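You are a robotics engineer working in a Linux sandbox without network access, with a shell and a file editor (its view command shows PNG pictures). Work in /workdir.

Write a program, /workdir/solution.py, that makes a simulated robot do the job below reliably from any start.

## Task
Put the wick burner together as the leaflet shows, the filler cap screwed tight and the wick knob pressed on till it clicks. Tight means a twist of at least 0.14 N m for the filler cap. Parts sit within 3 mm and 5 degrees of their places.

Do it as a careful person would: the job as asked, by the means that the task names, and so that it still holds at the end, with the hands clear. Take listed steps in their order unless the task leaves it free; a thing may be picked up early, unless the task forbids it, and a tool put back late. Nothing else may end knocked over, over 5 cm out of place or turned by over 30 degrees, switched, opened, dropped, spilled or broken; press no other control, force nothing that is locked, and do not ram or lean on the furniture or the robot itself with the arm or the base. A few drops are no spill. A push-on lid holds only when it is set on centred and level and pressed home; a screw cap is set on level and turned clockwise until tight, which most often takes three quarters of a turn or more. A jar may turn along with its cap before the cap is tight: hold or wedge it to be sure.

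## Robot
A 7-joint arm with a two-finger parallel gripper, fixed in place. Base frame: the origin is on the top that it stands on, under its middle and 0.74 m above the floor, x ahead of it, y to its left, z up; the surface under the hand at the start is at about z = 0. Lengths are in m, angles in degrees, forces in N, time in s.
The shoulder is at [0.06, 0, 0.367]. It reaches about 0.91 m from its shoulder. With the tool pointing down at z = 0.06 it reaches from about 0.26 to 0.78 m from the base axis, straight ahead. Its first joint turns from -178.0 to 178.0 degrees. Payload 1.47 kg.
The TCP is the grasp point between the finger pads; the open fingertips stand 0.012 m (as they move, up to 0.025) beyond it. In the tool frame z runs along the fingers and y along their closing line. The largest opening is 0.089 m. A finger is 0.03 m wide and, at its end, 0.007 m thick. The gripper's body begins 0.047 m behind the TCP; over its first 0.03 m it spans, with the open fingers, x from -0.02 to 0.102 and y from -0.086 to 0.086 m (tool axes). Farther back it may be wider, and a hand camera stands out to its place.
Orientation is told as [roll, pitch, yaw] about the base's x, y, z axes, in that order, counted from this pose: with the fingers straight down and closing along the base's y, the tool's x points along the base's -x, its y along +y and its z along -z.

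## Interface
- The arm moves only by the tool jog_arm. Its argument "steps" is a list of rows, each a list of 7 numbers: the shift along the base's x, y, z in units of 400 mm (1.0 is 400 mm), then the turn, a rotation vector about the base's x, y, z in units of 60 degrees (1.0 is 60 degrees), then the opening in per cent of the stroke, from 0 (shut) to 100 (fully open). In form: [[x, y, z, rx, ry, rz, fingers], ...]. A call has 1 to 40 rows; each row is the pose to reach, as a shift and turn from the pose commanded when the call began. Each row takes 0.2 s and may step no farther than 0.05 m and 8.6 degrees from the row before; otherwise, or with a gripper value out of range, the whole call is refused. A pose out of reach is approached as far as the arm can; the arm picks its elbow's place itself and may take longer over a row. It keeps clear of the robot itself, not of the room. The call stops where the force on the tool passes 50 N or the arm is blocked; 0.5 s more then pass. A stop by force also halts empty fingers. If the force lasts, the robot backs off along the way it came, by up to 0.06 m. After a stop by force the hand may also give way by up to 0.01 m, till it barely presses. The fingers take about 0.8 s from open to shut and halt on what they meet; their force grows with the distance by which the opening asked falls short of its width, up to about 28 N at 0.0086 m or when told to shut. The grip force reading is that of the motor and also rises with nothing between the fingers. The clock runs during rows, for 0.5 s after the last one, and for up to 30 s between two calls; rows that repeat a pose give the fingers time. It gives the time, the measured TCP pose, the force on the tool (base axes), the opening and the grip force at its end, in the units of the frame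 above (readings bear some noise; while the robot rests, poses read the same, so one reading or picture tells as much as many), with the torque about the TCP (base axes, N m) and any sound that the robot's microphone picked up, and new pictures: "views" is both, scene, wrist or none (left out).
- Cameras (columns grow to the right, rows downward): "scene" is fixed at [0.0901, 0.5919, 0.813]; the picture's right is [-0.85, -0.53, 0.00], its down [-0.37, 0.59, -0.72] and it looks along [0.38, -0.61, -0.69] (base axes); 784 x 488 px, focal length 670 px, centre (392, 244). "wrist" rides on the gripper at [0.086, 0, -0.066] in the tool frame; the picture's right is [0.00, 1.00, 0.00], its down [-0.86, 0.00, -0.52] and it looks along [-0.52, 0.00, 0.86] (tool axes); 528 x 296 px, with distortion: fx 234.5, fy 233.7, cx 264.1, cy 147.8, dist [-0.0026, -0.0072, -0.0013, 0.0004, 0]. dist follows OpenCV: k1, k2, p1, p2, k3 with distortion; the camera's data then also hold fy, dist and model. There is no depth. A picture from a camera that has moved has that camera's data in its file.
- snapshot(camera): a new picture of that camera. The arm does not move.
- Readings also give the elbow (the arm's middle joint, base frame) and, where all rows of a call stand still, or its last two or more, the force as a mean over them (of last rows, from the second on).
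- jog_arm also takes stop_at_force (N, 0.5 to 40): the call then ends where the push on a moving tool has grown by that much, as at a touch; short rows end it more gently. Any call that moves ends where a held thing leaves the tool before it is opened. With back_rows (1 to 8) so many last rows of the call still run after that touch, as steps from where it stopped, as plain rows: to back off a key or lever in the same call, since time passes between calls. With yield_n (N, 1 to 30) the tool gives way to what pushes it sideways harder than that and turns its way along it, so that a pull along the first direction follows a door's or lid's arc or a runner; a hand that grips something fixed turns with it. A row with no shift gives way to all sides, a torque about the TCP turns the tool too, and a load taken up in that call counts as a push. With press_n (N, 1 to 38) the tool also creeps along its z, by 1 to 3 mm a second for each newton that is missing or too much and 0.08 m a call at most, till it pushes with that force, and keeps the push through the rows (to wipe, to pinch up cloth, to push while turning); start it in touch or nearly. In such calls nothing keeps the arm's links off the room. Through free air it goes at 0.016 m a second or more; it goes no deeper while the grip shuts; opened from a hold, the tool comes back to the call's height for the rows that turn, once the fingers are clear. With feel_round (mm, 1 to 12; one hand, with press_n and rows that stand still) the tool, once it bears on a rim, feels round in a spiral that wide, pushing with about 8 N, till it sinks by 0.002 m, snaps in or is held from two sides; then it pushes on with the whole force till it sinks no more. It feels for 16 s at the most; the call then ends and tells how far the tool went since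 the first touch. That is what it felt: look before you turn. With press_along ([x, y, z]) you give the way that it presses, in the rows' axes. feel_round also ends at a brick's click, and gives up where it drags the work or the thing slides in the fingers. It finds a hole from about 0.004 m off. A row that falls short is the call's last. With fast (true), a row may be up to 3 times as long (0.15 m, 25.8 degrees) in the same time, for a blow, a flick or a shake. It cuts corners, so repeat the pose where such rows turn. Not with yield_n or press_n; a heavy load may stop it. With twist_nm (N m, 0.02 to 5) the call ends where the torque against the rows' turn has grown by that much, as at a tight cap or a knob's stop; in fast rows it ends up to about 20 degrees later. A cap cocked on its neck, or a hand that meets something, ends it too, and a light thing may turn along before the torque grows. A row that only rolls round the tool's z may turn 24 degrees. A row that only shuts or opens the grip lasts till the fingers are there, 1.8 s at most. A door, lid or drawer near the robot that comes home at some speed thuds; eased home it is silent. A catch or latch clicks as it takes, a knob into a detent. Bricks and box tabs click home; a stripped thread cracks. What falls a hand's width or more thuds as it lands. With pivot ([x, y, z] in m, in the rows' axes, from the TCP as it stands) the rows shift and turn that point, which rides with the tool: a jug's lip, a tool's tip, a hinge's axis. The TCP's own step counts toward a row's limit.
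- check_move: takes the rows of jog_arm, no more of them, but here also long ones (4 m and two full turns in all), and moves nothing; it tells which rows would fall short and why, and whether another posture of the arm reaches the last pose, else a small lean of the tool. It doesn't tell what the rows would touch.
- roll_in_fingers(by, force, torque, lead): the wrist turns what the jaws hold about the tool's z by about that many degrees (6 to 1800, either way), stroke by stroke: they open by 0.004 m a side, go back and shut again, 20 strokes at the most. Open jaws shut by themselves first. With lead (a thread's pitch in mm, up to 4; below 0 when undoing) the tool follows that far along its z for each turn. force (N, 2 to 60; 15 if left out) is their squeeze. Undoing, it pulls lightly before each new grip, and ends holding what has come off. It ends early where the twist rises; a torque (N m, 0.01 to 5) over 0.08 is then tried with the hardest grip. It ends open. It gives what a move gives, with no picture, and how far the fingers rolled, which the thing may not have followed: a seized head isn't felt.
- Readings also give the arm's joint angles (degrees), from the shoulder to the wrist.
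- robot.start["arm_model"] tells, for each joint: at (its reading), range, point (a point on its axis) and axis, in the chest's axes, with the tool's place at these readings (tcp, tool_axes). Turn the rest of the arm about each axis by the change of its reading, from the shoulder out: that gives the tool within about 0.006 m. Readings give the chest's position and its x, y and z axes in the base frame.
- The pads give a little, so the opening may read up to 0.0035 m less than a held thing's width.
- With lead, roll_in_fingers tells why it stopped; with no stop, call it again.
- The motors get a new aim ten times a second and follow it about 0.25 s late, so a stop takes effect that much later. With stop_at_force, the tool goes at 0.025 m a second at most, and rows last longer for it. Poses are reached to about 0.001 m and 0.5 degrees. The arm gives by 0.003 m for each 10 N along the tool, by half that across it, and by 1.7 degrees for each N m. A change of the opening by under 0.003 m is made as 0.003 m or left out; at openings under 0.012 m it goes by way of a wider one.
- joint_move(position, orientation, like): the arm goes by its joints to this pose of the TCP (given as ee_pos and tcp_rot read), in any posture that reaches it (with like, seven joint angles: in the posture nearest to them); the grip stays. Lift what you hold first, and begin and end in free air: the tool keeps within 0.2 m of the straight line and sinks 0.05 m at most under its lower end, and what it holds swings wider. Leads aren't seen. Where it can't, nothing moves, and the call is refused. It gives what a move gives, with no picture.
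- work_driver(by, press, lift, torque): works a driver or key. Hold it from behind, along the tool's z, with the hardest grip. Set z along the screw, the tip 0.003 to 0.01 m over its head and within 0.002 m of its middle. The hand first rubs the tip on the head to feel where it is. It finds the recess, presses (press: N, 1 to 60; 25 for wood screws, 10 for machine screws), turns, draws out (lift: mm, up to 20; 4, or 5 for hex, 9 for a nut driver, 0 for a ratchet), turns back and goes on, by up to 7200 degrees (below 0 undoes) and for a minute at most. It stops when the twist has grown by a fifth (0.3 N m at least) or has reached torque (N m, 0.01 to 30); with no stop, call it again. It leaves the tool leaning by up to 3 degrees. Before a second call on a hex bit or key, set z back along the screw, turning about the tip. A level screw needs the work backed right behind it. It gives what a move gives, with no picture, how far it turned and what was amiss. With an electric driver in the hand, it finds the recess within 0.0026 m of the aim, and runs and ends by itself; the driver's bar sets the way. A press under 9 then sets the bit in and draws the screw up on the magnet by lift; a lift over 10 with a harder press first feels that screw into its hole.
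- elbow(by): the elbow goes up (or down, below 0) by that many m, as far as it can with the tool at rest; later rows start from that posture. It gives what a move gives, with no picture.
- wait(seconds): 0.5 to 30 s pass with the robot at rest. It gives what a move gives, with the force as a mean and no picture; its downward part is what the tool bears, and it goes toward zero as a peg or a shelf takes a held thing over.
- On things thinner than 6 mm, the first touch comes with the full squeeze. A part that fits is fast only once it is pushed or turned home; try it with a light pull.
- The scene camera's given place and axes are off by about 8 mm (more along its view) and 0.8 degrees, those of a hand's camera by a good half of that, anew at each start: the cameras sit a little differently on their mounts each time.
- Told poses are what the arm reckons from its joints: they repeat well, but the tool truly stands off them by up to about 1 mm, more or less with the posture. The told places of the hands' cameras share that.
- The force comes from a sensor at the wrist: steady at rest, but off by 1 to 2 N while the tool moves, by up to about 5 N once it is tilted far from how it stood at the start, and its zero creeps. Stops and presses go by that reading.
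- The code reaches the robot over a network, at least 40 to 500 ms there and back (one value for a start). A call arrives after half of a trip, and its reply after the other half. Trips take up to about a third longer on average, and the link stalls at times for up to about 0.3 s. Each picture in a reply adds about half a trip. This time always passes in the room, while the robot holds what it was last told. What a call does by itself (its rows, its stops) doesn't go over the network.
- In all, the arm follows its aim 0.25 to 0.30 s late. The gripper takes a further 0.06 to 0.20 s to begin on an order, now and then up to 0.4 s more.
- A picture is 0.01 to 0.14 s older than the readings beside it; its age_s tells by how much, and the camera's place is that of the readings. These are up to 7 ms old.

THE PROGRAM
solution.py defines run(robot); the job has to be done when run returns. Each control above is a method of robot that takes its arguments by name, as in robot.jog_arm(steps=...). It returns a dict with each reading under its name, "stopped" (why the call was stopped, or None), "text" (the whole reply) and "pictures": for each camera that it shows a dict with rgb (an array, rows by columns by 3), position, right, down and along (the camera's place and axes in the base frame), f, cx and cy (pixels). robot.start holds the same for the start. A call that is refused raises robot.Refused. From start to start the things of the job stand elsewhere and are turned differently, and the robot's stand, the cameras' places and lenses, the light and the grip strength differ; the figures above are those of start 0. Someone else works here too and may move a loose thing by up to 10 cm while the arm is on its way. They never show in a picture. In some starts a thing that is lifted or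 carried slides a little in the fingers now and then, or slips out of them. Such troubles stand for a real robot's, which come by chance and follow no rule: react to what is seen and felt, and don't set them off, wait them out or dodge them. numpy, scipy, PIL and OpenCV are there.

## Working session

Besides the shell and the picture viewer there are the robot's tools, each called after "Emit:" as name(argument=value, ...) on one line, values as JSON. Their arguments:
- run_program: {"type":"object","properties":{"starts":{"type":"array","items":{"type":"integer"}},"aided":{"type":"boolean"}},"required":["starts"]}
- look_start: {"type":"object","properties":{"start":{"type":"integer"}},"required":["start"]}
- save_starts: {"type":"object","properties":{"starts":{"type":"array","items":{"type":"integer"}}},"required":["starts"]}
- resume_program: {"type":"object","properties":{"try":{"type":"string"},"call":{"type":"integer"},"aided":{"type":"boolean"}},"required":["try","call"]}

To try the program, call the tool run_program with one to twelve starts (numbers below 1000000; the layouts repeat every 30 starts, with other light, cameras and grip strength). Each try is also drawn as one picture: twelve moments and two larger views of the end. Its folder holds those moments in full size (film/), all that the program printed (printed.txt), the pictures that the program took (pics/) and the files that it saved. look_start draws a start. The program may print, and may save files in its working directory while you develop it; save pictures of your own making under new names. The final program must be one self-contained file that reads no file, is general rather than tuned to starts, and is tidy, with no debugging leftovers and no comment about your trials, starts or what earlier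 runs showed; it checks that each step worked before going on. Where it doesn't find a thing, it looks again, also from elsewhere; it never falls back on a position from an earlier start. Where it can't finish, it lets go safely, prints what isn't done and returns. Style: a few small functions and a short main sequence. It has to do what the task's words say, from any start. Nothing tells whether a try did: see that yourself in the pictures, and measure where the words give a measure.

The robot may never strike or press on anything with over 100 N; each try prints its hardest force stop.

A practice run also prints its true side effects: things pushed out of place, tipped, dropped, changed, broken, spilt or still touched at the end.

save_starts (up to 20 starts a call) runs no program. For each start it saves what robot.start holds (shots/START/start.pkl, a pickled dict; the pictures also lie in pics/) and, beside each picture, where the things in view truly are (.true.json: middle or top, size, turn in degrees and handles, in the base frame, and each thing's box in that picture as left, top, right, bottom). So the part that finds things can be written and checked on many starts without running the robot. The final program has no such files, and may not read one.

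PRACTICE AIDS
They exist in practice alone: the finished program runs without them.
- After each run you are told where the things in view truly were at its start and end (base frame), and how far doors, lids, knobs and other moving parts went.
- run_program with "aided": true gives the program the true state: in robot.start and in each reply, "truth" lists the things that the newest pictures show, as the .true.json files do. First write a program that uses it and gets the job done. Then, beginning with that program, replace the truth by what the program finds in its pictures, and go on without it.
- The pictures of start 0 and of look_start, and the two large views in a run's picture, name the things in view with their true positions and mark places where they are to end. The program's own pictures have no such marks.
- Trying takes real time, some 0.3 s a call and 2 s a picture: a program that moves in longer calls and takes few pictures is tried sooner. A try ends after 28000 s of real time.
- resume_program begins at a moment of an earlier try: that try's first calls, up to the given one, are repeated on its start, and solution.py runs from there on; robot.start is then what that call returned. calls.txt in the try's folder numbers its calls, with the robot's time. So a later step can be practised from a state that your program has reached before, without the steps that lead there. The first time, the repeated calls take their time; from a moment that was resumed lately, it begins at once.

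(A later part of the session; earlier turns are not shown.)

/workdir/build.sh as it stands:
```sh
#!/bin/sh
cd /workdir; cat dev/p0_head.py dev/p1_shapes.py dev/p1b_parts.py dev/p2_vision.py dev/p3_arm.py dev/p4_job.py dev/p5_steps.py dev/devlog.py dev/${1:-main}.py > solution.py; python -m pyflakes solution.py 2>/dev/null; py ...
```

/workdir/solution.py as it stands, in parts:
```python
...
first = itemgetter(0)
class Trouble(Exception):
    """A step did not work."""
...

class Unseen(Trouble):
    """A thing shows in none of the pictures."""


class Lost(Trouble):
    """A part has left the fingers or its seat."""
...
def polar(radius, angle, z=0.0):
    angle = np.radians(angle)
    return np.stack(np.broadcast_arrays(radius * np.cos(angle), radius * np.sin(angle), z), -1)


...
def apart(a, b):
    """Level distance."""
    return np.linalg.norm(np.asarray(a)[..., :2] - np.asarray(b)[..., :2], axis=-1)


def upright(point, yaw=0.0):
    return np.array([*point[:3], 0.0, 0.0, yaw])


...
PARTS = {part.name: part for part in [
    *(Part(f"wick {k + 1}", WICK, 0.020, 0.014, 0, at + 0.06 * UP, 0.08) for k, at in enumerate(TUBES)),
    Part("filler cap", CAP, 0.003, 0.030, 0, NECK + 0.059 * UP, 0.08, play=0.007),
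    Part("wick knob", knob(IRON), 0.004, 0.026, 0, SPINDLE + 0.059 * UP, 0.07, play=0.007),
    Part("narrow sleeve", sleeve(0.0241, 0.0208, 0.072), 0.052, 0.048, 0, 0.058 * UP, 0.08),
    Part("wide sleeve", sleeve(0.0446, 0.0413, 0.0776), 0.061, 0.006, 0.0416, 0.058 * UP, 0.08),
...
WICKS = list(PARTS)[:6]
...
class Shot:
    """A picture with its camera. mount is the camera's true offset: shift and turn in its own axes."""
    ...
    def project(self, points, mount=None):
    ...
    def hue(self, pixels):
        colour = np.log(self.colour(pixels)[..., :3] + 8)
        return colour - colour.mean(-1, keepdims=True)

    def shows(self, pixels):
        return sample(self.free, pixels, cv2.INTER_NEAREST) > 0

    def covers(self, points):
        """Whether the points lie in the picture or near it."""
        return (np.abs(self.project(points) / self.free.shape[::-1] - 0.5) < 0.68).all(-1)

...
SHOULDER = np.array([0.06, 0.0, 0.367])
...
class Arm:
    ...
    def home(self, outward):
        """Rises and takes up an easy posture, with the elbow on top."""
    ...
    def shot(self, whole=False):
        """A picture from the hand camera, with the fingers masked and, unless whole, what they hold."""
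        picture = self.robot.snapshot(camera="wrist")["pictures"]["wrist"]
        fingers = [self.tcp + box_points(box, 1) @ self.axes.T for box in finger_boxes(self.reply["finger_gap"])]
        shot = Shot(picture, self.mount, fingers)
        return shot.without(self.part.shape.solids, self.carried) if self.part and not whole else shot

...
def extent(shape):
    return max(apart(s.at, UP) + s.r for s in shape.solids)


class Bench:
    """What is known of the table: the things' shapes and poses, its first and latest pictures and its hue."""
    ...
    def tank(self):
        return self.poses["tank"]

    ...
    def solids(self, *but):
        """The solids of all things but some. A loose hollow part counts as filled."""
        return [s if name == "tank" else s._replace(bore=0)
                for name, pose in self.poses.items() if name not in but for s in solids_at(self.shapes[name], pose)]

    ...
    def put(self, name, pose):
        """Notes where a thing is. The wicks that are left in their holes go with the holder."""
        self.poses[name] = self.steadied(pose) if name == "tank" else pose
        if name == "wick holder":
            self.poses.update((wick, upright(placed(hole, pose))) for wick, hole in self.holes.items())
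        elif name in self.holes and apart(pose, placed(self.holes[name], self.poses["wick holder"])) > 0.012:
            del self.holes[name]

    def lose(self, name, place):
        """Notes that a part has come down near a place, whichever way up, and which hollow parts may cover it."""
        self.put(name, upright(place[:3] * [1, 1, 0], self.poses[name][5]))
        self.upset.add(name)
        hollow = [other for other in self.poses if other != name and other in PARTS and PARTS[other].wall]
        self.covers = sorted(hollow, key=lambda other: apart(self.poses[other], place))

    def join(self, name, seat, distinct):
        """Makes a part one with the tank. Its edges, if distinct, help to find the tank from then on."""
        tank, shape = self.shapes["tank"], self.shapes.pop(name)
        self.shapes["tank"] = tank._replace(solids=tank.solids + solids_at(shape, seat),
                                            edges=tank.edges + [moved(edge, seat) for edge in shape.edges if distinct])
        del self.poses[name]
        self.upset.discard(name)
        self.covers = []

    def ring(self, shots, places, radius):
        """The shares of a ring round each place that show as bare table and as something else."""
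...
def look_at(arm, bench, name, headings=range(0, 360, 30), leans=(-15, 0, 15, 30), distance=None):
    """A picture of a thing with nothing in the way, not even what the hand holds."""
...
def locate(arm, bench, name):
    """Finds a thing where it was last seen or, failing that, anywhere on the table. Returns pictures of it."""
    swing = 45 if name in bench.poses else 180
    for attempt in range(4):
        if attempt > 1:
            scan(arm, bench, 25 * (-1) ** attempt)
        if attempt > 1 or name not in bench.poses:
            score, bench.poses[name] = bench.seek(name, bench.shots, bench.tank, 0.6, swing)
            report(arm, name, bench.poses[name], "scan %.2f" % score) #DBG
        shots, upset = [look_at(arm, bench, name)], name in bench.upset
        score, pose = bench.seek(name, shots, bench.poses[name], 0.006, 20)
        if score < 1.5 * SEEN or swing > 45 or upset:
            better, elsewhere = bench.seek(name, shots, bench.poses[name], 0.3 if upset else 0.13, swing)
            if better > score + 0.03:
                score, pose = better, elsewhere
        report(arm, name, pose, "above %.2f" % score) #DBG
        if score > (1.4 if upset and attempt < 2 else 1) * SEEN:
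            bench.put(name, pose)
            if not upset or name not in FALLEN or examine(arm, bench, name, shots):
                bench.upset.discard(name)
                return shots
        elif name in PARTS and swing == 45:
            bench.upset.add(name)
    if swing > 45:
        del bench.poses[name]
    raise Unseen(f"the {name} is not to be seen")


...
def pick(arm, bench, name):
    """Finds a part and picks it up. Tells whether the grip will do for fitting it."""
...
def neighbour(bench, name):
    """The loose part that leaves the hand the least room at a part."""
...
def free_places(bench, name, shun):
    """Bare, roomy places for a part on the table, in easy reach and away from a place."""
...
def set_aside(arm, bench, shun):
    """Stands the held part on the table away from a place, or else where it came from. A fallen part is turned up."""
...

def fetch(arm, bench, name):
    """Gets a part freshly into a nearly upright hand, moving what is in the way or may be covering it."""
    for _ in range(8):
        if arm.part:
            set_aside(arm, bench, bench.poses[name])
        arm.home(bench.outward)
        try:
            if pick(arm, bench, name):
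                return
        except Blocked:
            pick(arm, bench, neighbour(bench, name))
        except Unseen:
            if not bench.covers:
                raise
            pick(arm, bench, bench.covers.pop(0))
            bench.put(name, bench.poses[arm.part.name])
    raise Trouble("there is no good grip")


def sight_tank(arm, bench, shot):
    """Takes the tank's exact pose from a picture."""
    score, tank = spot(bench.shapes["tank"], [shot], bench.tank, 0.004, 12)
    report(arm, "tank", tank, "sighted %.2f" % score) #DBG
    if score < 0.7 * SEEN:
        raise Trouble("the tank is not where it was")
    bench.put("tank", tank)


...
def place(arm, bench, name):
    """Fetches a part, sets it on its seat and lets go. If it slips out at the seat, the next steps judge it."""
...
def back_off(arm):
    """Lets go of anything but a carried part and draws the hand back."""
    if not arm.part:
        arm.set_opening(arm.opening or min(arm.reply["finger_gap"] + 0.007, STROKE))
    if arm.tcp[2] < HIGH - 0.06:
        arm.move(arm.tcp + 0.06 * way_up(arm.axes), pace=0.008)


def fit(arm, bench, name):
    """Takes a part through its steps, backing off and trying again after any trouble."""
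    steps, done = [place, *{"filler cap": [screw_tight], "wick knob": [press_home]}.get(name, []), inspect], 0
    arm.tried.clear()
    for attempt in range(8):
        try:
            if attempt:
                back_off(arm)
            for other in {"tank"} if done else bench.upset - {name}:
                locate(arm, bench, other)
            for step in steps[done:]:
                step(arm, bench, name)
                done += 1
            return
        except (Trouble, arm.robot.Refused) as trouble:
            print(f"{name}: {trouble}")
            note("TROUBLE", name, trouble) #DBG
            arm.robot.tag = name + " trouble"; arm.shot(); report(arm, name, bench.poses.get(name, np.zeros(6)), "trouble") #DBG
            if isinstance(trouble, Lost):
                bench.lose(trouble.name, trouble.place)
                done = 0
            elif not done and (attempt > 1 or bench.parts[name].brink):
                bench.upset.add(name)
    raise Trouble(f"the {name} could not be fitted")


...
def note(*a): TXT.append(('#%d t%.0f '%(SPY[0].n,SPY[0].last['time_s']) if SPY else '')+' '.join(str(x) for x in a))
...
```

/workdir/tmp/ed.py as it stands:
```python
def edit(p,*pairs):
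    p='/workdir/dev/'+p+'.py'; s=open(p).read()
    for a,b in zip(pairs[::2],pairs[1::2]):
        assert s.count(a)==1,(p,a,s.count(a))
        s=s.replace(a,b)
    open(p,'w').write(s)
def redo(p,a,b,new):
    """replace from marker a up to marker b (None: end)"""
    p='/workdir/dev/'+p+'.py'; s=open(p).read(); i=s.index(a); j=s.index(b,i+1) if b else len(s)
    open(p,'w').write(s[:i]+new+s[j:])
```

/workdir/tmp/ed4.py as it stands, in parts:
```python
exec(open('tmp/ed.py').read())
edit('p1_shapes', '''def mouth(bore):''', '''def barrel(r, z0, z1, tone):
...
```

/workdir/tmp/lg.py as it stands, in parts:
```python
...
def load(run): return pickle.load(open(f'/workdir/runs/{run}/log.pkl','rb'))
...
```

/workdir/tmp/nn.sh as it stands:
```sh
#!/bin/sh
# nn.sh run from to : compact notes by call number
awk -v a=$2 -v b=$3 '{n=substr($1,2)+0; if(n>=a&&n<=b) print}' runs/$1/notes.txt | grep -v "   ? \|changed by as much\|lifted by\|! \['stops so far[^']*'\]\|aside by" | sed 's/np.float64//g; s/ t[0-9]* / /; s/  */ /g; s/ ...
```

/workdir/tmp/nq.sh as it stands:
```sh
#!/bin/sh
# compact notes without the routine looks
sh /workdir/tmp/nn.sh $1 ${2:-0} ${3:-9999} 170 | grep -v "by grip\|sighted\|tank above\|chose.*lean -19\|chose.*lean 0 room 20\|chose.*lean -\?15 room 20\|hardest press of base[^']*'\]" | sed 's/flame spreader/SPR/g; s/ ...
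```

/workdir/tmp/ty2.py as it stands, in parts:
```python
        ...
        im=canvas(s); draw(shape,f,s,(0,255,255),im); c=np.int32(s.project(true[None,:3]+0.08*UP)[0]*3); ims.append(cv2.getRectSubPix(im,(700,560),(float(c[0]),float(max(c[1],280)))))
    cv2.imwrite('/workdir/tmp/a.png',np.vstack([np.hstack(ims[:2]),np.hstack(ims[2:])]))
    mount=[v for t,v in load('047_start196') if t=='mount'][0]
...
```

```bash
cd /workdir && sh tmp/nq.sh 051_start8 0 9999 170| awk '/===== wick 6/{f=1} /===== wick knob/{f=0} f' | head -90
```

```text
#210 ===== wick 6
#216 wick holder above 0.38 [0.295 0.001]  [ 1.1 -0.7] tilt 0
#219 wick 6 look 0.61 drawback 0 width 14 [0.255 0.003 0.004]  [1.1 0.6] tilt 0
#222 gap 0.0135 [0.3, -0.3, 0.1]
#229 ! ['heard: thud']
#229 FORCED DROP wick 6 [ 0.3025 -0.1537 0.1377]
#229 TROUBLE wick 6 the wick 6 has slipped away
#230 wick 6 trouble [0.255 0.003 0.004]  [ 64.1 -134.4 -6. ] tilt 90
#236 wick 6 above 0.28 [0.115 0.075]  [ 204.4 -205.7 -2. ] tilt 90
#239 wick 6 above 0.25 [0.111 0.127]  [ 208.1 -258. -2. ] tilt 90
#250 wick 6 scan 0.18 [ 0.126 -0.092]  [192.7 -39.1 -2. ] tilt 90
#255 wick 6 above 0.24 [ 0.12 -0.076]  [198.6 -54.8 -2. ] tilt 90
#268 wick 6 scan 0.18 [ 0.724 -0.521]  [-197.6 406.6 60. ] tilt 0
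#274 chose #0 of 5 twist -143 lean -15 room 18.0  [-31. 44. -25. 70. 30. 59. 130.]
#275 wick 6 above 0.16 [ 0.616 -0.549]  [-90.3 434.8 60. ] tilt 0
#278 wind shield above 0.74 [ 0.303 -0.154]  [ 0.4 -0.1] tilt 0
#282 wind shield look 0.80 drawback 0 width 5 [ 0.302 -0.154]  [ 0.8 -0.3] tilt 0
#285 TROUBLE wick 6 the fingers do not get round it
#286 wick 6 trouble [ 0.724 -0.521]  [-197.6 406.6 60. ] tilt 0
#294 wick 6 above 0.37 [ 0.677 -0.54]  [-151.4 425.6 60. ] tilt 0
#299 wick 6 above 0.25 [ 0.863 -0.435]  [-336.9 320.6 60. ] tilt 0
#311 wick 6 scan 0.19 [ 0.688 -0.536]  [-161.7 421.9 60. ] tilt 0
#317 wick 6 above 0.22 [ 0.681 -0.542]  [-155.2 427.8 60. ] tilt 0
#330 wick 6 scan 0.21 [ 0.327 -0.083]  [ -8.5 -48. -2. ] tilt 90
#336 wick 6 above 0.37 [ 0.327 -0.085]  [ -8. -45.8 -2. ] tilt 90
#338 ! ['stopped in row 13: the force on the tool passed its limit at 50 N (the readings are from after the stop); 
#338 TROUBLE wick 6 stopped in row 13: the force on the tool passed its limit at 50 N (the readings are from after the stop); 
#339 wick 6 trouble [ 0.327 -0.085]  [ -8. -45.8 -2. ] tilt 90
#346 wick 6 above 0.44 [ 0.254 -0.078]  [ 65.3 -52.9 -2. ] tilt 90
#349 examined 2 [0.01, -0.02, 0.13, 0.02]
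#349 wick 6 examined lying [ 0.276 -0.077]  [ 43.3 -54. -2. ] tilt 90
#353 wick 6 above 0.44 [ 0.388 -0.135]  [-68.8 3.7 -2. ] tilt 90
#355 ! ['stopped in row 12: the force on the tool passed its limit at 50 N (the readings are from after the stop); 
#355 TROUBLE wick 6 stopped in row 12: the force on the tool passed its limit at 50 N (the readings are from after the stop); 
#356 wick 6 trouble [ 0.388 -0.135]  [-68.8 3.7 -2. ] tilt 90
#363 wick 6 above 0.36 [ 0.389 -0.137]  [-70.2 5.6 -2. ] tilt 90
#367 wick 6 above 0.35 [ 0.356 -0.195]  [-37.2 64.2 -2. ] tilt 90
#378 wick 6 scan 0.20 [ 0.398 -0.162]  [-79.5 31.1 -2. ] tilt 90
#383 wick 6 above 0.42 [ 0.365 -0.187]  [-46.3 56. -2. ] tilt 90
#385 ! ['stopped in row 13: the force on the tool passed its limit at 51 N (the readings are from after the stop); 
#385 TROUBLE wick 6 stopped in row 13: the force on the tool passed its limit at 51 N (the readings are from after the stop); 
#386 wick 6 trouble [ 0.365 -0.187]  [-46.3 56. -2. ] tilt 90
#393 wick 6 above 0.45 [ 0.394 -0.046]  [-74.6 -84.8 -2. ] tilt 90
#404 examined 4 [0.01, 0.01, 0.1, 0.01]
#404 wick 6 examined lying [ 0.392 -0.042]  [-73.1 -88.8 -2. ] tilt 90
#408 wick 6 above 0.44 [ 0.36 -0.205]  [-40.6 74.2 -2. ] tilt 90
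#410 ! ['stopped in row 17: the force on the tool passed its limit at 50 N (the readings are from after the stop); 
#410 TROUBLE wick 6 stopped in row 17: the force on the tool passed its limit at 50 N (the readings are from after the stop); 
#411 wick 6 trouble [ 0.36 -0.205]  [-40.6 74.2 -2. ] tilt 90
#417 wick 6 above 0.49 [ 0.295 -0.227]  [24.3 95.8 -2. ] tilt 90
#417 descent refused
#417 examined 1 [0.07, 0.09, 0.47, -0.05]
#417 wick 6 examined lying [ 0.289 -0.228]  [29.8 96.9 -2. ] tilt 90
#434 wind shield above 0.68 [ 0.344 -0.155]  [0.3 0.8] tilt 0
#437 wind shield look 0.80 drawback 0 width 5 [ 0.343 -0.154]  [ 1.1 -0.4] tilt 0
#440 gap 0.0048 [0.2, -1.2, 0.7]
#446 aside at [ 0.6601 -0.2748 0. 0. 0. 180. ]
#450 foot above seat 0.3 [0.7, -0.6, -1.8]
#457 wick 6 above 0.36 [ 0.306 -0.141]  [13.1 9.9 -2. ] tilt 90
#473 chose #0 of 29 twist -100 lean -15 room 7.0  [-14. -4. -18. 167. 51. 16. 65.]
#474 wick 6 look 0.31 drawback 152 width 14 [ 0.307 -0.141]  [12.2 10. -2. ] tilt 90
#477 gap 0.0093 [0.0, -1.3, 2.5]
#477 TROUBLE wick 6 the grip missed
#478 wick 6 trouble [ 0.307 -0.141]  [12.2 10. -2. ] tilt 89
#485 wick 6 above 0.68 [ 0.316 -0.132]  [ 2.8 1. -2. ] tilt 90
#504 examined 6 [0.12, 0.12, 0.6, 0.13]
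#504 wick 6 examined lying [ 0.318 -0.131]  [ 0.8 0.3 -2. ] tilt 90
#521 chose #0 of 29 twist -124 lean 16 room 7.0  [-40. 2. 20. 157. -29. 32. 145.]
#522 wick 6 look 0.60 drawback 176 width 14 [ 0.318 -0.131]  [ 0.8 0.4 -2. ] tilt 90
#525 gap 0.0132 [0.3, -1.1, -0.3]
#531 chose #0 of 355 twist -154 lean 16 room 17.1  [-51. 6. 12. 151. -14. 38. 164.]
#531 aside at [ 0.2808 -0.2031 0. 0. 0. 260. ]
#535 foot above seat 0.0 [-0.1, -0.9, 0.1]
#542 wick 6 above 0.58 [ 0.277 -0.203]  [ 4.7 -1.5 -2. ] tilt 90
#561 examined 6 [0.16, 0.15, 0.54, 0.13]
#561 wick 6 examined lying [ 0.281 -0.204]  [ 0.8 -0.5 -2. ] tilt 90
#577 chose #0 of 45 twist 20 lean -34 room 7.0  [-16. 26. -16. 125. -5. 63. -17.]
#578 wick 6 look 0.54 drawback 0 width 14 [ 0.281 -0.204]  [ 0.7 -0.5 -2. ] tilt 90
#581 gap 0.0132 [0.1, -1.1, -0.2]
#588 chose #0 of 77 twist -136 lean 56 room 4.3  [ -5. 32. -6. 124. -32. 74. 162.]
#588 aside at [ 0.2525 -0.2285 0.021 52.1853 90.9446 90.9579]
#592 foot above seat -0.7 [-0.1, -0.9, 0.0]
#599 wick 6 above 0.59 [ 0.262 -0.223]  [0.1 0.3] tilt 0
#614 examined 5 [0.54, 0.54, 0.26, 0.09]
#614 wick 6 examined standing [ 0.261 -0.223]  [0.8 0.4] tilt 0
#621 wick 6 look 0.64 drawback 0 width 14 [ 0.261 -0.223]  [1.2 0.3] tilt 0
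#624 gap 0.0132 [0.3, -0.5, 0.0]
#633 chose #0 of 16 twist -15 lean -0 room 3.1  [-28. 9. 22. 126. -4. 45. 18.]
#640 foot above seat -0.3 [0.9, -0.3, 0.6]
#644 wick 6 done 0.61 off 0.8 [ 0.525 -0.056 0.06 ]  [0.8 0.2] tilt 0
```

```bash
cd /workdir && cp -r dev tmp/dev_051 && cat > tmp/x.py <<'EOF'
exec(open('tmp/ed.py').read())
edit('p0_head', '''class Unseen(Trouble):
    """A thing shows in none of the pictures."""


''', '')
edit('p4_job', '''        """Notes that a part has come down near a place, whichever way up, and which hollow parts may cover it."""
        self.put(name, upright(place[:3] * [1, 1, 0], self.poses[name][5]))
        self.upset.add(name)
        hollow = [other for other in self.poses if other != name and other in PARTS and PARTS[other].wall]
        self.covers = sorted(hollow, key=lambda other: apart(self.poses[other], place))
''', '''        """Notes that a part has come down near a place, whichever way up."""
        self.put(name, upright(place[:3] * [1, 1, 0], self.poses[name][5]))
        self.upset.add(name)

    def hollows(self, name):
        """The hollow parts that a part may have dropped into, the nearest first."""
        gaps = {other: apart(pose, self.poses[name]) for other, pose in self.poses.items()
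                if other in PARTS and PARTS[other].wall > extent(PARTS[name].shape)}
        return sorted((other for other in gaps if gaps[other] < 0.25), key=gaps.get)
''')
edit('p4_job', '''        self.upset.discard(name)
        self.covers = []
''', '''        self.upset.discard(name)
''')
edit('p4_job', '''        shots, upset = [look_at(arm, bench, name)], name in bench.upset
''', '''        try:
            shots, upset = [look_at(arm, bench, name)], name in bench.upset
        except Blocked:
            continue
''')
edit('p4_job', 'raise Unseen(f"the {name}', 'raise Trouble(f"the {name}')
redo('p5_steps', 'def fetch(', 'def sight_tank(', '''def take_away(arm, bench, name):
    """Picks up a part that is in the way. If that fails, its place is in doubt."""
    try:
        pick(arm, bench, name)
    finally:
        if not arm.part:
            bench.upset.add(name)


def uncover(arm, bench, name):
    """Picks up the next hollow part that a lost part may have dropped into."""
    cover = bench.covers.pop(0)
    back_off(arm)
    bench.lose(name, bench.poses[cover])
    take_away(arm, bench, cover)


def fetch(arm, bench, name):
    """Gets a part freshly into a nearly upright hand, moving what is in the way or may be covering it."""
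    for _ in range(8):
        if arm.part:
            set_aside(arm, bench, bench.poses[name])
        arm.home(bench.outward)
        try:
            ready, bench.covers = pick(arm, bench, name), []
            if ready:
                return
        except Trouble as trouble:
            note("pick failed", name, trouble, bench.covers) #DBG
            if bench.covers and not arm.part and not isinstance(trouble, Lost):
                uncover(arm, bench, name)
            elif isinstance(trouble, Blocked):
                take_away(arm, bench, neighbour(bench, name))
            else:
                raise
    raise Trouble("there is no good grip")


''')
edit('p5_steps', '''                bench.lose(trouble.name, trouble.place)
                done = 0
''', '''                bench.lose(trouble.name, trouble.place)
                done, bench.covers = 0, bench.hollows(trouble.name)
''')
EOF
python tmp/x.py && ./build.sh e19 && grep -n "Unseen" solution.py; python - <<'EOF'
exec(open('/workdir/solution.py').read())
for n,p in PARTS.items(): print(n,p.wall,extent(p.shape))
EOF
```

```text
wick 1 0 0.0068
wick 2 0 0.0068
wick 3 0 0.0068
wick 4 0 0.0068
wick 5 0 0.0068
wick 6 0 0.0068
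filler cap 0 0.0146
wick knob 0 0.0128
narrow sleeve 0 0.0241
wide sleeve 0.0416 0.0446
flame spreader 0 0.0271
wind shield 0.0593 0.0619
pan support 0.0627 0.0906
```

```bash
cd /workdir && cat > tmp/x.py <<'EOF'
exec(open('tmp/ed.py').read())
edit('p5_steps', '''    cover = bench.covers.pop(0)
    back_off(arm)
    bench.lose(name, bench.poses[cover])
    take_away(arm, bench, cover)
''', '''    back_off(arm)
    take_away(arm, bench, bench.covers[0])
    bench.lose(name, bench.poses[bench.covers.pop(0)])
''')
EOF
python tmp/x.py && ./build.sh e19
```

```text
(no output)
```

Emit:
run_program(starts=[196,13,22,8], aided=true)

```text
start 196: the program ran to its end; ended at 2330 s after 1214 calls; force stops 0; side effects: none; picture: runs/052_start196/film.png
truly, at the start (base frame, m): stove tank middle [0.501, -0.061, 0.086], turned 177.0 degrees; stove wick middle [0.346, 0.043, 0.025], turned 157.0 degrees; stove wick middle [0.313, 0.057, 0.025], turned 157.0 degrees; stove wick middle [0.28, 0.071, 0.025], turned 157.0 degrees; stove wick middle [0.332, 0.01, 0.025], turned 157.0 degrees; stove wick middle [0.299, 0.024, 0.025], turned 157.0 degrees; stove wick middle [0.266, 0.038, 0.025], turned 157.0 degrees; narrow burner sleeve middle [0.661, 0.01, 0.036], turned -172.0 degrees; flame spreader middle [0.755, 0.087, 0.012], turned -159.0 degrees; wide burner sleeve middle [0.684, -0.09, 0.039], turned 176.0 degrees; wind shield middle [0.267, -0.186, 0.049], turned 172.0 degrees; pan support middle [0.751, -0.258, 0.013], turned 169.0 degrees; filler cap middle [0.889, -0.027, 0.009], turned 171.0 degrees; wick knob middle [0.272, -0.069, 0.011], turned -158.0 degrees; leaflet middle [0.395, -0.408, 0.133], turned 180.0 degrees; wick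 holder middle [0.306, 0.041, 0.011], turned 157.0 degrees
truly, at the end (base frame, m): stove tank middle [0.501, -0.062, 0.086], turned 177.0 degrees; stove wick middle [0.486, -0.033, 0.081], turned 153.0 degrees; stove wick middle [0.468, -0.061, 0.081], turned 123.0 degrees; stove wick middle [0.484, -0.089, 0.081], turned -166.0 degrees; stove wick middle [0.517, -0.092, 0.081], turned 164.0 degrees; stove wick middle [0.534, -0.064, 0.081], turned 23.0 degrees; stove wick middle [0.518, -0.034, 0.081], turned -127.0 degrees; narrow burner sleeve middle [0.661, 0.01, 0.036], turned -172.0 degrees; flame spreader middle [0.755, 0.087, 0.012], turned -159.0 degrees; wide burner sleeve middle [0.382, -0.218, 0.039], turned 171.0 degrees; wind shield middle [0.074, -0.42, 0.049], turned 125.0 degrees; pan support middle [0.697, -0.239, 0.013], turned 167.0 degrees; filler cap middle [0.425, -0.101, 0.062], turned 89.0 degrees; wick knob middle [0.737, -0.251, 0.011], turned -33.0 degrees; leaflet middle [0.395, -0.408, 0.133], turned 180.0 degrees; wick holder middle [0.305, 0.041, 0.011], turned 156.0 degrees
{'wick 6': 'wind shield', 'filler cap': 'wide sleeve', 'wick knob': 'pan support'}
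wick 6: the wick 6 has slipped away
wick 6: the wick 6 has slipped away
filler cap: the filler cap has slipped away
wick knob: the wick knob has slipped away
wick knob: it is not where it was
wick knob: it is out of reach
wick knob: it is out of reach
wick knob: it is not where it was
wick knob: it is out of reach
wick knob: it is not where it was
wick knob: it is not where it was
Not done: wick knob, narrow sleeve, wide sleeve, flame spreader, wind shield, pan support (the wick knob could not be fitted)

start 13: the program ran to its end; ended at 2346 s after 1029 calls; force stops 0; side effects: none; picture: runs/052_start13/film.png
truly, at the start (base frame, m): stove tank middle [0.456, 0.26, 0.086], turned 179.0 degrees; stove wick middle [0.273, 0.35, 0.025], turned 169.0 degrees; stove wick middle [0.237, 0.357, 0.025], turned 169.0 degrees; stove wick middle [0.202, 0.364, 0.025], turned 169.0 degrees; stove wick middle [0.265, 0.314, 0.025], turned 169.0 degrees; stove wick middle [0.23, 0.321, 0.025], turned 169.0 degrees; stove wick middle [0.195, 0.328, 0.025], turned 169.0 degrees; narrow burner sleeve middle [0.573, 0.433, 0.036], turned -156.0 degrees; flame spreader middle [0.715, 0.399, 0.012], turned 148.0 degrees; wide burner sleeve middle [0.648, 0.25, 0.039], turned -173.0 degrees; wind shield middle [0.243, 0.166, 0.049], turned -167.0 degrees; pan support middle [0.732, 0.088, 0.013], turned -170.0 degrees; filler cap middle [0.738, 0.273, 0.009], turned 168.0 degrees; wick knob middle [0.233, 0.443, 0.011], turned 162.0 degrees; leaflet middle [0.394, -0.066, 0.133], turned 178.0 degrees
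truly, at the end (base frame, m): stove tank middle [0.456, 0.26, 0.086], turned 179.0 degrees; stove wick middle [0.473, 0.288, 0.081], turned 93.0 degrees; stove wick middle [0.489, 0.26, 0.081], turned -152.0 degrees; stove wick middle [0.473, 0.231, 0.081], turned -153.0 degrees; stove wick middle [0.439, 0.232, 0.081], turned 168.0 degrees; stove wick middle [0.424, 0.26, 0.081], turned 78.0 degrees; stove wick middle [0.441, 0.289, 0.081], turned 118.0 degrees; narrow burner sleeve middle [0.573, 0.433, 0.036], turned -156.0 degrees; flame spreader middle [0.715, 0.399, 0.012], turned 148.0 degrees; wide burner sleeve middle [0.625, 0.342, 0.039], turned -162.0 degrees; wind shield middle [-0.065, 0.402, 0.049], turned -96.0 degrees; pan support middle [0.732, 0.087, 0.013], turned -170.0 degrees; filler cap middle [0.381, 0.218, 0.062], turned 49.0 degrees; wick knob middle [0.731, 0.095, 0.011], turned 102.0 degrees; leaflet middle [0.394, -0.066, 0.133], turned 178.0 degrees
{'wick 6': 'wind shield', 'filler cap': 'wide sleeve', 'wick knob': 'pan support'}
wick 6: the wick 6 has slipped away
filler cap: the filler cap has slipped away
wick knob: the wick knob has slipped away
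wick knob: it is out of reach
wick knob: it is out of reach
wick knob: the grip missed
wick knob: it is out of reach
wick knob: it is out of reach
wick knob: it is out of reach
wick knob: it is out of reach
Not done: wick knob, narrow sleeve, wide sleeve, flame spreader, wind shield, pan support (the wick knob could not be fitted)

start 22: the program ran to its end; ended at 1758 s after 858 calls; force stops 0; side effects: none; picture: runs/052_start22/film.png
truly, at the start (base frame, m): stove tank middle [0.375, 0.323, 0.086], turned -135.0 degrees; stove wick middle [0.179, 0.264, 0.025], turned -101.0 degrees; stove wick middle [0.172, 0.228, 0.025], turned -101.0 degrees; stove wick middle [0.165, 0.193, 0.025], turned -101.0 degrees; stove wick middle [0.214, 0.257, 0.025], turned -101.0 degrees; stove wick middle [0.207, 0.222, 0.025], turned -101.0 degrees; stove wick middle [0.2, 0.186, 0.025], turned -101.0 degrees; narrow burner sleeve middle [0.496, 0.457, 0.036], turned -156.0 degrees; flame spreader middle [0.607, 0.41, 0.012], turned -148.0 degrees; wide burner sleeve middle [0.582, 0.276, 0.039], turned -140.0 degrees; wind shield middle [0.282, 0.093, 0.049], turned -150.0 degrees; pan support middle [0.762, 0.446, 0.013], turned -141.0 degrees; filler cap middle [0.477, 0.573, 0.009], turned -156.0 degrees; wick knob middle [0.173, 0.024, 0.011], turned -174.0 degrees; wick holder middle [0.189, 0.225, 0.011], turned -101.0 degrees; leaflet middle [0.544, -0.054, 0.133], turned -138.0 degrees
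truly, at the end (base frame, m): stove tank middle [0.376, 0.323, 0.086], turned -135.0 degrees; stove wick middle [0.367, 0.356, 0.081], turned -149.0 degrees; stove wick middle [0.399, 0.347, 0.081], turned 96.0 degrees; stove wick middle [0.408, 0.315, 0.081], turned -85.0 degrees; stove wick middle [0.385, 0.291, 0.081], turned -175.0 degrees; stove wick middle [0.353, 0.3, 0.081], turned -135.0 degrees; stove wick middle [0.344, 0.332, 0.081], turned -135.0 degrees; narrow burner sleeve middle [0.496, 0.457, 0.036], turned -156.0 degrees; flame spreader middle [0.607, 0.41, 0.012], turned -148.0 degrees; wide burner sleeve middle [0.437, 0.106, 0.039], turned -136.0 degrees; wind shield middle [0.563, 0.245, 0.049], turned -150.0 degrees; pan support middle [0.75, 0.211, 0.013], turned -150.0 degrees; filler cap middle [0.354, 0.24, 0.062], turned -97.0 degrees; wick knob middle [0.711, 0.369, 0.012], turned -136.0 degrees; leaflet middle [0.544, -0.054, 0.133], turned -138.0 degrees; wick holder middle [0.189, 0.224, 0.011], turned -101.0 degrees
{'wick 6': 'wide sleeve', 'filler cap': 'wind shield', 'wick knob': 'pan support'}
wick 6: the wick 6 has slipped away
filler cap: the filler cap has slipped away
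wick knob: the wick knob has slipped away
wick knob: the hand cannot get there
wick knob: the hand cannot get there
wick knob: the hand cannot get there
wick knob: the hand cannot get there
wick knob: the hand cannot get there
wick knob: the hand cannot get there
wick knob: the hand cannot get there
Not done: wick knob, narrow sleeve, wide sleeve, flame spreader, wind shield, pan support (the wick knob could not be fitted)

start 8: the program ran to its end; ended at 2271 s after 1231 calls; force stops 0; side effects: none; picture: runs/052_start8/film.png
truly, at the start (base frame, m): stove tank middle [0.51, -0.084, 0.086], turned 179.0 degrees; stove wick middle [0.336, -0.004, 0.025], turned 148.0 degrees; stove wick middle [0.306, 0.016, 0.025], turned 148.0 degrees; stove wick middle [0.276, 0.035, 0.025], turned 148.0 degrees; stove wick middle [0.317, -0.034, 0.025], turned 148.0 degrees; stove wick middle [0.287, -0.015, 0.025], turned 148.0 degrees; stove wick middle [0.256, 0.005, 0.025], turned 148.0 degrees; narrow burner sleeve middle [0.67, 0.063, 0.036], turned 171.0 degrees; flame spreader middle [0.751, 0.065, 0.012], turned 168.0 degrees; wide burner sleeve middle [0.684, -0.089, 0.039], turned 179.0 degrees; wind shield middle [0.303, -0.154, 0.049], turned 179.0 degrees; pan support middle [0.836, -0.211, 0.013], turned 172.0 degrees; filler cap middle [0.848, 0.068, 0.009], turned 161.0 degrees; wick knob middle [0.151, -0.092, 0.011], turned 170.0 degrees; leaflet middle [0.352, -0.377, 0.133], turned -166.0 degrees
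truly, at the end (base frame, m): stove tank middle [0.51, -0.084, 0.086], turned 179.0 degrees; stove wick middle [0.494, -0.056, 0.081], turned 179.0 degrees; stove wick middle [0.477, -0.084, 0.081], turned 135.0 degrees; stove wick middle [0.493, -0.112, 0.081], turned -144.0 degrees; stove wick middle [0.526, -0.114, 0.081], turned 55.0 degrees; stove wick middle [0.543, -0.085, 0.081], turned 10.0 degrees; stove wick middle [0.527, -0.056, 0.081], turned -103.0 degrees; narrow burner sleeve middle [0.67, 0.063, 0.036], turned 171.0 degrees; flame spreader middle [0.751, 0.065, 0.012], turned 168.0 degrees; wide burner sleeve middle [0.332, -0.189, 0.039], turned -128.0 degrees; wind shield middle [0.411, 0.082, 0.049], turned 171.0 degrees; pan support middle [0.759, -0.122, 0.013], turned 178.0 degrees; filler cap middle [0.435, -0.126, 0.062], turned -45.0 degrees; wick knob middle [0.795, -0.159, 0.011], turned -22.0 degrees; leaflet middle [0.352, -0.377, 0.133], turned -166.0 degrees
{'wick 6': 'wind shield', 'filler cap': 'wide sleeve', 'wick knob': 'pan support'}
wick 6: the wick 6 has slipped away
filler cap: the filler cap has slipped away
wick knob: the wick knob has slipped away
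wick knob: it is not where it was
wick knob: it is not where it was
wick knob: it is out of reach
wick knob: it is out of reach
wick knob: the grip missed
wick knob: it is not where it was
wick knob: it is not where it was
Not done: wick knob, narrow sleeve, wide sleeve, flame spreader, wind shield, pan support (the wick knob could not be fitted)
```

```bash
cd /workdir && for s in 196 13 22 8; do echo "--- $s"; sh tmp/nq.sh 052_start$s 0 9999 150| awk '/FORCED DROP wick knob/{f=1} f' | grep -v "examined [0-9]" | head -32; done
```

```text
--- 196
#742 FORCED DROP wick knob [ 0.7516 -0.2527 0.0518]
#742 TROUBLE wick knob the wick knob has slipped away
#743 wick knob trouble [ 0.272 -0.07]  [ 465.5 -181.4] tilt 180
#751 wick knob above 0.00 [ 0.752 -0.253]  [-14.6 1.7] tilt 180
#756 wick knob above 0.07 [ 0.687 -0.554]  [ 49.8 303.3] tilt 180
#768 wick knob scan 0.14 [ 0.108 -0.12]  [ 629.3 -130.7] tilt 180
#774 wick knob above 0.39 [ 0.109 -0.063]  [ 628.1 -188.] tilt 180
#774 wick knob examined lying [ 0.109 -0.063]  [ 628. -187.6] tilt 180
#811 pick failed wick knob the hand cannot get there ['SUP']
#816 SUP above 0.65 [ 0.752 -0.252]  [-1.3 -5.8] tilt 0
#819 chose #0 of 5 twist 10 lean 0 room 16.0  [-14. 66. -12. 58. 13. 57. -16.]
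#821 drawn [-0.0628 0.0229 0.0004] [1.4, -0.1, -0.4]
#827 SUP above 0.60 [ 0.699 -0.234]  [-1.6 -5.9] tilt 0
#829 chose #0 of 18 twist -49 lean 0 room 18.4  [ -6. 50. -24. 84. 24. 50. 35.]
#830 SUP look 0.50 drawback 0 width 26 [ 0.699 -0.233]  [-1.6 -6.9] tilt 0
#833 gap 0.0259 [1.6, -0.6, -0.4]
#838 chose #0 of 1 twist -49 lean 0 room 17.2  [ -5. 50. -24. 85. 23. 51. 36.]
#838 aside at [ 0.6986 -0.2331 0. 0. 0. 77.5763]
#842 foot above seat 0.5 [1.0, 0.1, -2.3]
#851 wick knob above 0.00 [ 0.699 -0.233]  [ 38.4 -17.9] tilt 180
#855 wick knob above 0.11 [ 0.609 -0.536]  [127.7 285.2] tilt 180
#867 wick knob scan 0.15 [ 0.106 -0.119]  [ 630.6 -132.5] tilt 180
#873 wick knob above 0.39 [ 0.146 -0.054]  [ 590.8 -197.2] tilt 180
#873 wick knob examined standing [ 0.146 -0.054]  [ 590.8 -197.2] tilt 180
#879 chose #3 of 96 twist 7 lean -28 room 18.1  [-13. -9. -11. 170. -7. 47. -1.]
#880 wick knob look -0.01 drawback 0 width 26 [ 0.153 -0.047]  [ 583.8 -204.2] tilt 180
#880 pick failed wick knob it is not where it was []
#880 TROUBLE wick knob it is not where it was
#881 wick knob trouble [ 0.146 -0.054]  [ 590.8 -197.2] tilt 180
#887 wick knob above 0.33 [ 0.071 -0.092]  [ 665.7 -158.5] tilt 180
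#963 pick failed wick knob the hand cannot get there []
#963 TROUBLE wick knob it is out of reach
--- 13
#685 FORCED DROP wick knob [0.7309 0.0941 0.0513]
#685 TROUBLE wick knob the wick knob has slipped away
#686 wick knob trouble [0.234 0.442]  [ 497.3 -347.3] tilt 0
#693 wick knob above 0.03 [ 0.702 -0.189]  [ 29.1 283.9] tilt 0
#697 wick knob above 0.29 [ 0.888 -0.066]  [-157.3 160.5] tilt 0
#709 wick knob scan 0.24 [ 0.892 -0.096]  [-160.7 191.] tilt 0
#715 wick knob above 0.32 [ 0.904 -0.1]  [-172.5 194.9] tilt 0
#715 wick knob examined lying [ 0.917 -0.093]  [-185.7 188.2] tilt 0
#729 pick failed wick knob the hand cannot get there ['SUP', 'wide sleeve']
#734 SUP above 0.64 [0.73 0.094]  [ 1.8 -5.7] tilt 0
#737 chose #0 of 21 twist -3 lean 0 room 18.4  [ 27. 59. -22. 67. 22. 58. -7.]
#738 SUP look 0.51 drawback 0 width 26 [0.731 0.093]  [ 0.8 -5.] tilt 0
#741 gap 0.0261 [-0.1, -0.1, 1.4]
#746 chose #0 of 1 twist -3 lean 0 room 17.2  [ 27. 60. -24. 66. 24. 59. -8.]
#746 aside at [ 0.7312 0.093 0. 0. 0. 100.0061]
#750 foot above seat 0.0 [-0.6, -0.4, 0.0]
#759 wick knob above 0.28 [ 0.9 -0.099]  [-169.2 194.3] tilt 0
#763 wick knob above 0.22 [ 0.935 -0.1]  [-204.5 195.1] tilt 0
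#775 wick knob scan 0.24 [ 0.892 -0.096]  [-160.9 190.7] tilt 0
#779 wick knob above 0.29 [ 0.903 -0.101]  [-171.8 195.5] tilt 0
#779 wick knob examined lying [ 0.917 -0.094]  [-185.9 189.3] tilt 0
#793 pick failed wick knob the hand cannot get there ['wide sleeve']
#798 wide sleeve above 0.54 [ 0.775 -0.086]  [0. 1.2] tilt 0
#798 check wick knob 0.49 [-0.0328 0.0051 0. 0. 0. 44.2016]
#802 wide sleeve look 0.41 drawback 0 width 6 [ 0.774 -0.086]  [0.6 1.3] tilt 0
#805 gap 0.0051 [0.2, -0.5, 1.2]
#811 chose #0 of 245 twist 2 lean -0 room 20.0  [ 39. 49. -17. 74. 15. 60. -10.]
#811 aside at [ 0.6246 0.3418 0. 0. 0. 100. ]
#815 foot above seat -0.2 [0.4, -0.4, 1.6]
#823 wick knob above 0.35 [ 0.903 -0.099]  [-172.3 193.7] tilt 0
#828 wick knob above 0.50 [ 0.884 -0.089]  [-153.3 183.8] tilt 0
#828 wick knob examined inverted [ 0.884 -0.089]  [-153.4 184.1] tilt 0
--- 22
#749 FORCED DROP wick knob [0.7587 0.4512 0.0518]
#749 TROUBLE wick knob the wick knob has slipped away
#750 wick knob trouble [0.417 0.485]  [367.3 -14.5 -7. ] tilt 79
#758 wick knob above 0.09 [0.502 0.7]  [ 282.3 -230.2 -7. ] tilt 79
#763 wick knob above 0.00 [0.759 0.451]  [25.3 18.8 -7. ] tilt 79
#775 wick knob scan 0.17 [ 0.135 -0.09]  [648.5 559.7 -7. ] tilt 79
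#780 wick knob above 0.39 [0.085 0.212]  [698.9 257.9 -7. ] tilt 79
#789 wick knob examined lying [0.085 0.212]  [698.9 258.1 -7. ] tilt 79
#806 chose #2 of 14 twist 5 lean -22 room 15.0  [ 77. 4. 8. 154. -3. 45. -2.]
#807 wick knob look 0.14 drawback 448 width 26 [0.085 0.21]  [699.1 259.9 -7. ] tilt 79
#810 gap 0.0 [0.5, 1.0, 0.4]
#810 pick failed wick knob the grip missed ['SUP', 'wind shield']
#817 SUP above 0.64 [0.759 0.451]  [ 2.9 -4.9] tilt 0
#820 chose #0 of 2 twist 8 lean 24 room 16.0  [ 32. 65. -0. 67. 8. 24. -14.]
#823 drawn [-0.0666 -0.1381 -0.0039] [0.3, 1.3, 0.2]
#829 SUP above 0.51 [0.684 0.321]  [ 4.4 -4.2] tilt 0
#832 chose #0 of 1 twist 10 lean 0 room 1.7  [ 34. 60. -4. 62. 4. 58. -12.]
#833 SUP look 0.46 drawback 0 width 26 [0.683 0.321]  [ 4.7 -4.1] tilt 0
#836 gap 0.0259 [-0.2, 1.0, 0.1]
#839 descent refused
#839 TROUBLE wick knob the hand cannot get there
#840 wick knob trouble [0.683 0.321]  [27.7 47.9 -7. ] tilt 79
#841 descent refused
#841 TROUBLE wick knob the hand cannot get there
#842 wick knob trouble [0.683 0.321]  [27.7 47.9 -7. ] tilt 79
#843 descent refused
#843 TROUBLE wick knob the hand cannot get there
#844 wick knob trouble [0.683 0.321]  [27.7 47.9 -7. ] tilt 79
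#845 descent refused
#845 TROUBLE wick knob the hand cannot get there
#846 wick knob trouble [0.683 0.321]  [27.7 47.9 -7. ] tilt 79
#846 descent refused
--- 8
#649 FORCED DROP wick knob [ 0.8344 -0.2049 0.0517]
#649 TROUBLE wick knob the wick knob has slipped away
#650 wick knob trouble [0.408 0.095]  [ 451.2 -309.2] tilt 0
#658 wick knob above 0.00 [ 0.834 -0.205]  [24.6 -9.1] tilt 0
#663 wick knob above 0.00 [ 0.834 -0.205]  [24.6 -9.1] tilt 0
#675 wick knob scan 0.17 [ 0.1 -0.112]  [ 759. -101.6] tilt 0
#681 wick knob above 0.36 [ 0.114 -0.059]  [ 745.3 -154.6] tilt 0
#681 wick knob examined lying [ 0.113 -0.059]  [ 745.5 -154.6] tilt 0
#716 pick failed wick knob the hand cannot get there ['SUP', 'wind shield']
#721 SUP above 0.65 [ 0.835 -0.205]  [ 1. -5.8] tilt 0
#725 chose #0 of 2 twist -68 lean 35 room 16.0  [ 13. 77. -33. 53. -2. 43. 78.]
#728 drawn [-0.0883 0.0801 -0.0042] [-0.4, -1.3, 0.3]
#734 SUP above 0.62 [ 0.758 -0.116]  [ 1.3 -5.2] tilt 0
#737 chose #0 of 15 twist 2 lean 0 room 18.4  [-3. 65. -2. 53. 2. 62. -3.]
#738 SUP look 0.47 drawback 0 width 26 [ 0.758 -0.115]  [ 1.4 -5.7] tilt 0
#741 gap 0.0261 [-0.3, -0.6, 0.3]
#746 chose #0 of 1 twist 2 lean -0 room 17.1  [-3. 64. -2. 54. 2. 62. -3.]
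#746 aside at [ 0.7576 -0.1153 0. 0. 0. 88.0604]
#750 foot above seat 0.1 [-0.5, -1.2, -1.7]
#758 wick knob above 0.10 [0.903 0.142]  [-107.6 -300.7] tilt 0
#763 wick knob above 0.00 [ 0.758 -0.115]  [ 37.4 -43.7] tilt 0
#775 wick knob scan 0.16 [ 0.099 -0.112]  [695.6 -46.8] tilt 0
#781 wick knob above 0.37 [ 0.151 -0.059]  [643.5 -99.9] tilt 0
#781 wick knob examined lying [ 0.151 -0.059]  [643.7 -99.7] tilt 0
#802 chose #0 of 40 twist 4 lean -28 room 16.1  [-15. -7. -14. 167. -5. 47. 0.]
#803 wick knob look 0.17 drawback 0 width 33 [ 0.151 -0.059]  [ 643.5 -100.] tilt 0
#806 gap 0.0 [-0.7, -1.1, -0.9]
#806 pick failed wick knob the grip missed ['wind shield']
#812 wind shield above 0.70 [ 0.702 -0.323]  [3.5 0.6] tilt 0
#816 wind shield look 0.80 drawback 0 width 5 [ 0.704 -0.323]  [0.7 1.1] tilt 0
#819 gap 0.0048 [-0.5, -1.1, -0.5]
#825 aside at [ 0.4103 0.0828 0. 0. 0. 80. ]
```

```bash
cd /workdir && cat > tmp/fp.py <<'EOF'
import sys,pickle
exec(open('solution.py').read())
import matplotlib; matplotlib.use('Agg'); import matplotlib.pyplot as plt
fig,ax=plt.subplots(2,2,figsize=(13,11))
for a,s in zip(ax.ravel(),(196,13,22,8)):
    L=pickle.load(open(f'runs/052_start{s}/log.pkl','rb'))
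    mount=[r for t,r in L if t=='mount'][0]
    b=Bench(); scans=[r for t,r in L if t=='scan'][:5]
    b.shots=[Shot(r['pictures']['wrist'],mount) for r in scans]
    for t,r in L:
        if isinstance(r,dict):
            if t.endswith('hover') : break
            for n,what,p,_ in r.get('est',[]):
                if n in b.shapes and n not in WICKS: b.poses[n]=p
    rings=[shot.project(b.tank[:3]+polar(0.16,np.arange(0,360,3))[None]) for shot in b.shots]
    b.hue=np.median(np.vstack([shot.hue(ring)[shot.shows(ring)] for shot,ring in zip(b.shots,rings)]),0)
    g=np.array([(x,y,0) for x in np.arange(-0.3,1.1,0.02) for y in np.arange(-0.9,0.9,0.02)])
    bare=b.ring(b.shots,g,0.01)[0]>0.6
    a.plot(*g[bare,:2].T,'.',c='0.8')
    for q in b.solids(): a.add_patch(plt.Circle(q.at[:2],q.r,fill=False))
    P=free_places(b,'pan support',b.poses['pan support']); Q=free_places(b,'pan support',SHOULDER-1)
    a.plot(*Q[:,:2].T,'b+'); a.plot(*P[:,:2].T,'r.'); a.set_aspect(1); a.set_title(f'{s} {len(P)} {len(Q)}')
plt.tight_layout(); plt.savefig('tmp/a.png',dpi=75)
EOF
python tmp/fp.py
```

```text
Traceback (most recent call last):
  File "/workdir/tmp/fp.py", line 3, in <module>
    import matplotlib; matplotlib.use('Agg'); import matplotlib.pyplot as plt
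    ^^^^^^^^^^^^^^^^^
ModuleNotFoundError: No module named 'matplotlib'
```

```bash
cd /workdir && cat > tmp/fp.py <<'EOF'
import sys,pickle
exec(open('solution.py').read())
tiles=[]
def px(p): return (int((p[0]+0.3)*330),int((0.9-p[1])*330))
for s in (196,13,22,8):
    im=np.full((594,480,3),255,np.uint8)
    L=pickle.load(open(f'runs/052_start{s}/log.pkl','rb'))
    mount=[r for t,r in L if t=='mount'][0]
    b=Bench(); scans=[r for t,r in L if t=='scan'][:5]
    b.shots=[Shot(r['pictures']['wrist'],mount) for r in scans]
    for t,r in L:
        if isinstance(r,dict):
            if t.endswith('hover') : break
            for n,what,p,_ in r.get('est',[]):
                if n in b.shapes and n not in WICKS: b.poses[n]=p
    rings=[shot.project(b.tank[:3]+polar(0.16,np.arange(0,360,3))[None]) for shot in b.shots]
    b.hue=np.median(np.vstack([shot.hue(ring)[shot.shows(ring)] for shot,ring in zip(b.shots,rings)]),0)
    g=np.array([(x,y,0) for x in np.arange(-0.3,1.1,0.02) for y in np.arange(-0.9,0.9,0.02)])
    for p in g[b.ring(b.shots,g,0.01)[0]>0.6]: cv2.circle(im,px(p),2,(200,200,200),-1)
    for q in b.solids(): cv2.circle(im,px(q.at),int(330*q.r),(0,0,0),1)
    P=free_places(b,'pan support',b.poses['pan support']); Q=free_places(b,'pan support',SHOULDER-1)
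    for p in Q: cv2.circle(im,px(p),3,(255,0,0),-1)
    for p in P: cv2.circle(im,px(p),2,(0,0,255),-1)
    cv2.putText(im,f'{s} {len(P)} {len(Q)}',(5,20),0,.6,(0,0,0)); tiles.append(im)
cv2.imwrite('tmp/a.png',cv2.resize(np.hstack(tiles),None,fx=.8,fy=.8,interpolation=cv2.INTER_AREA))
EOF
python tmp/fp.py
```

```text
(no output)
```

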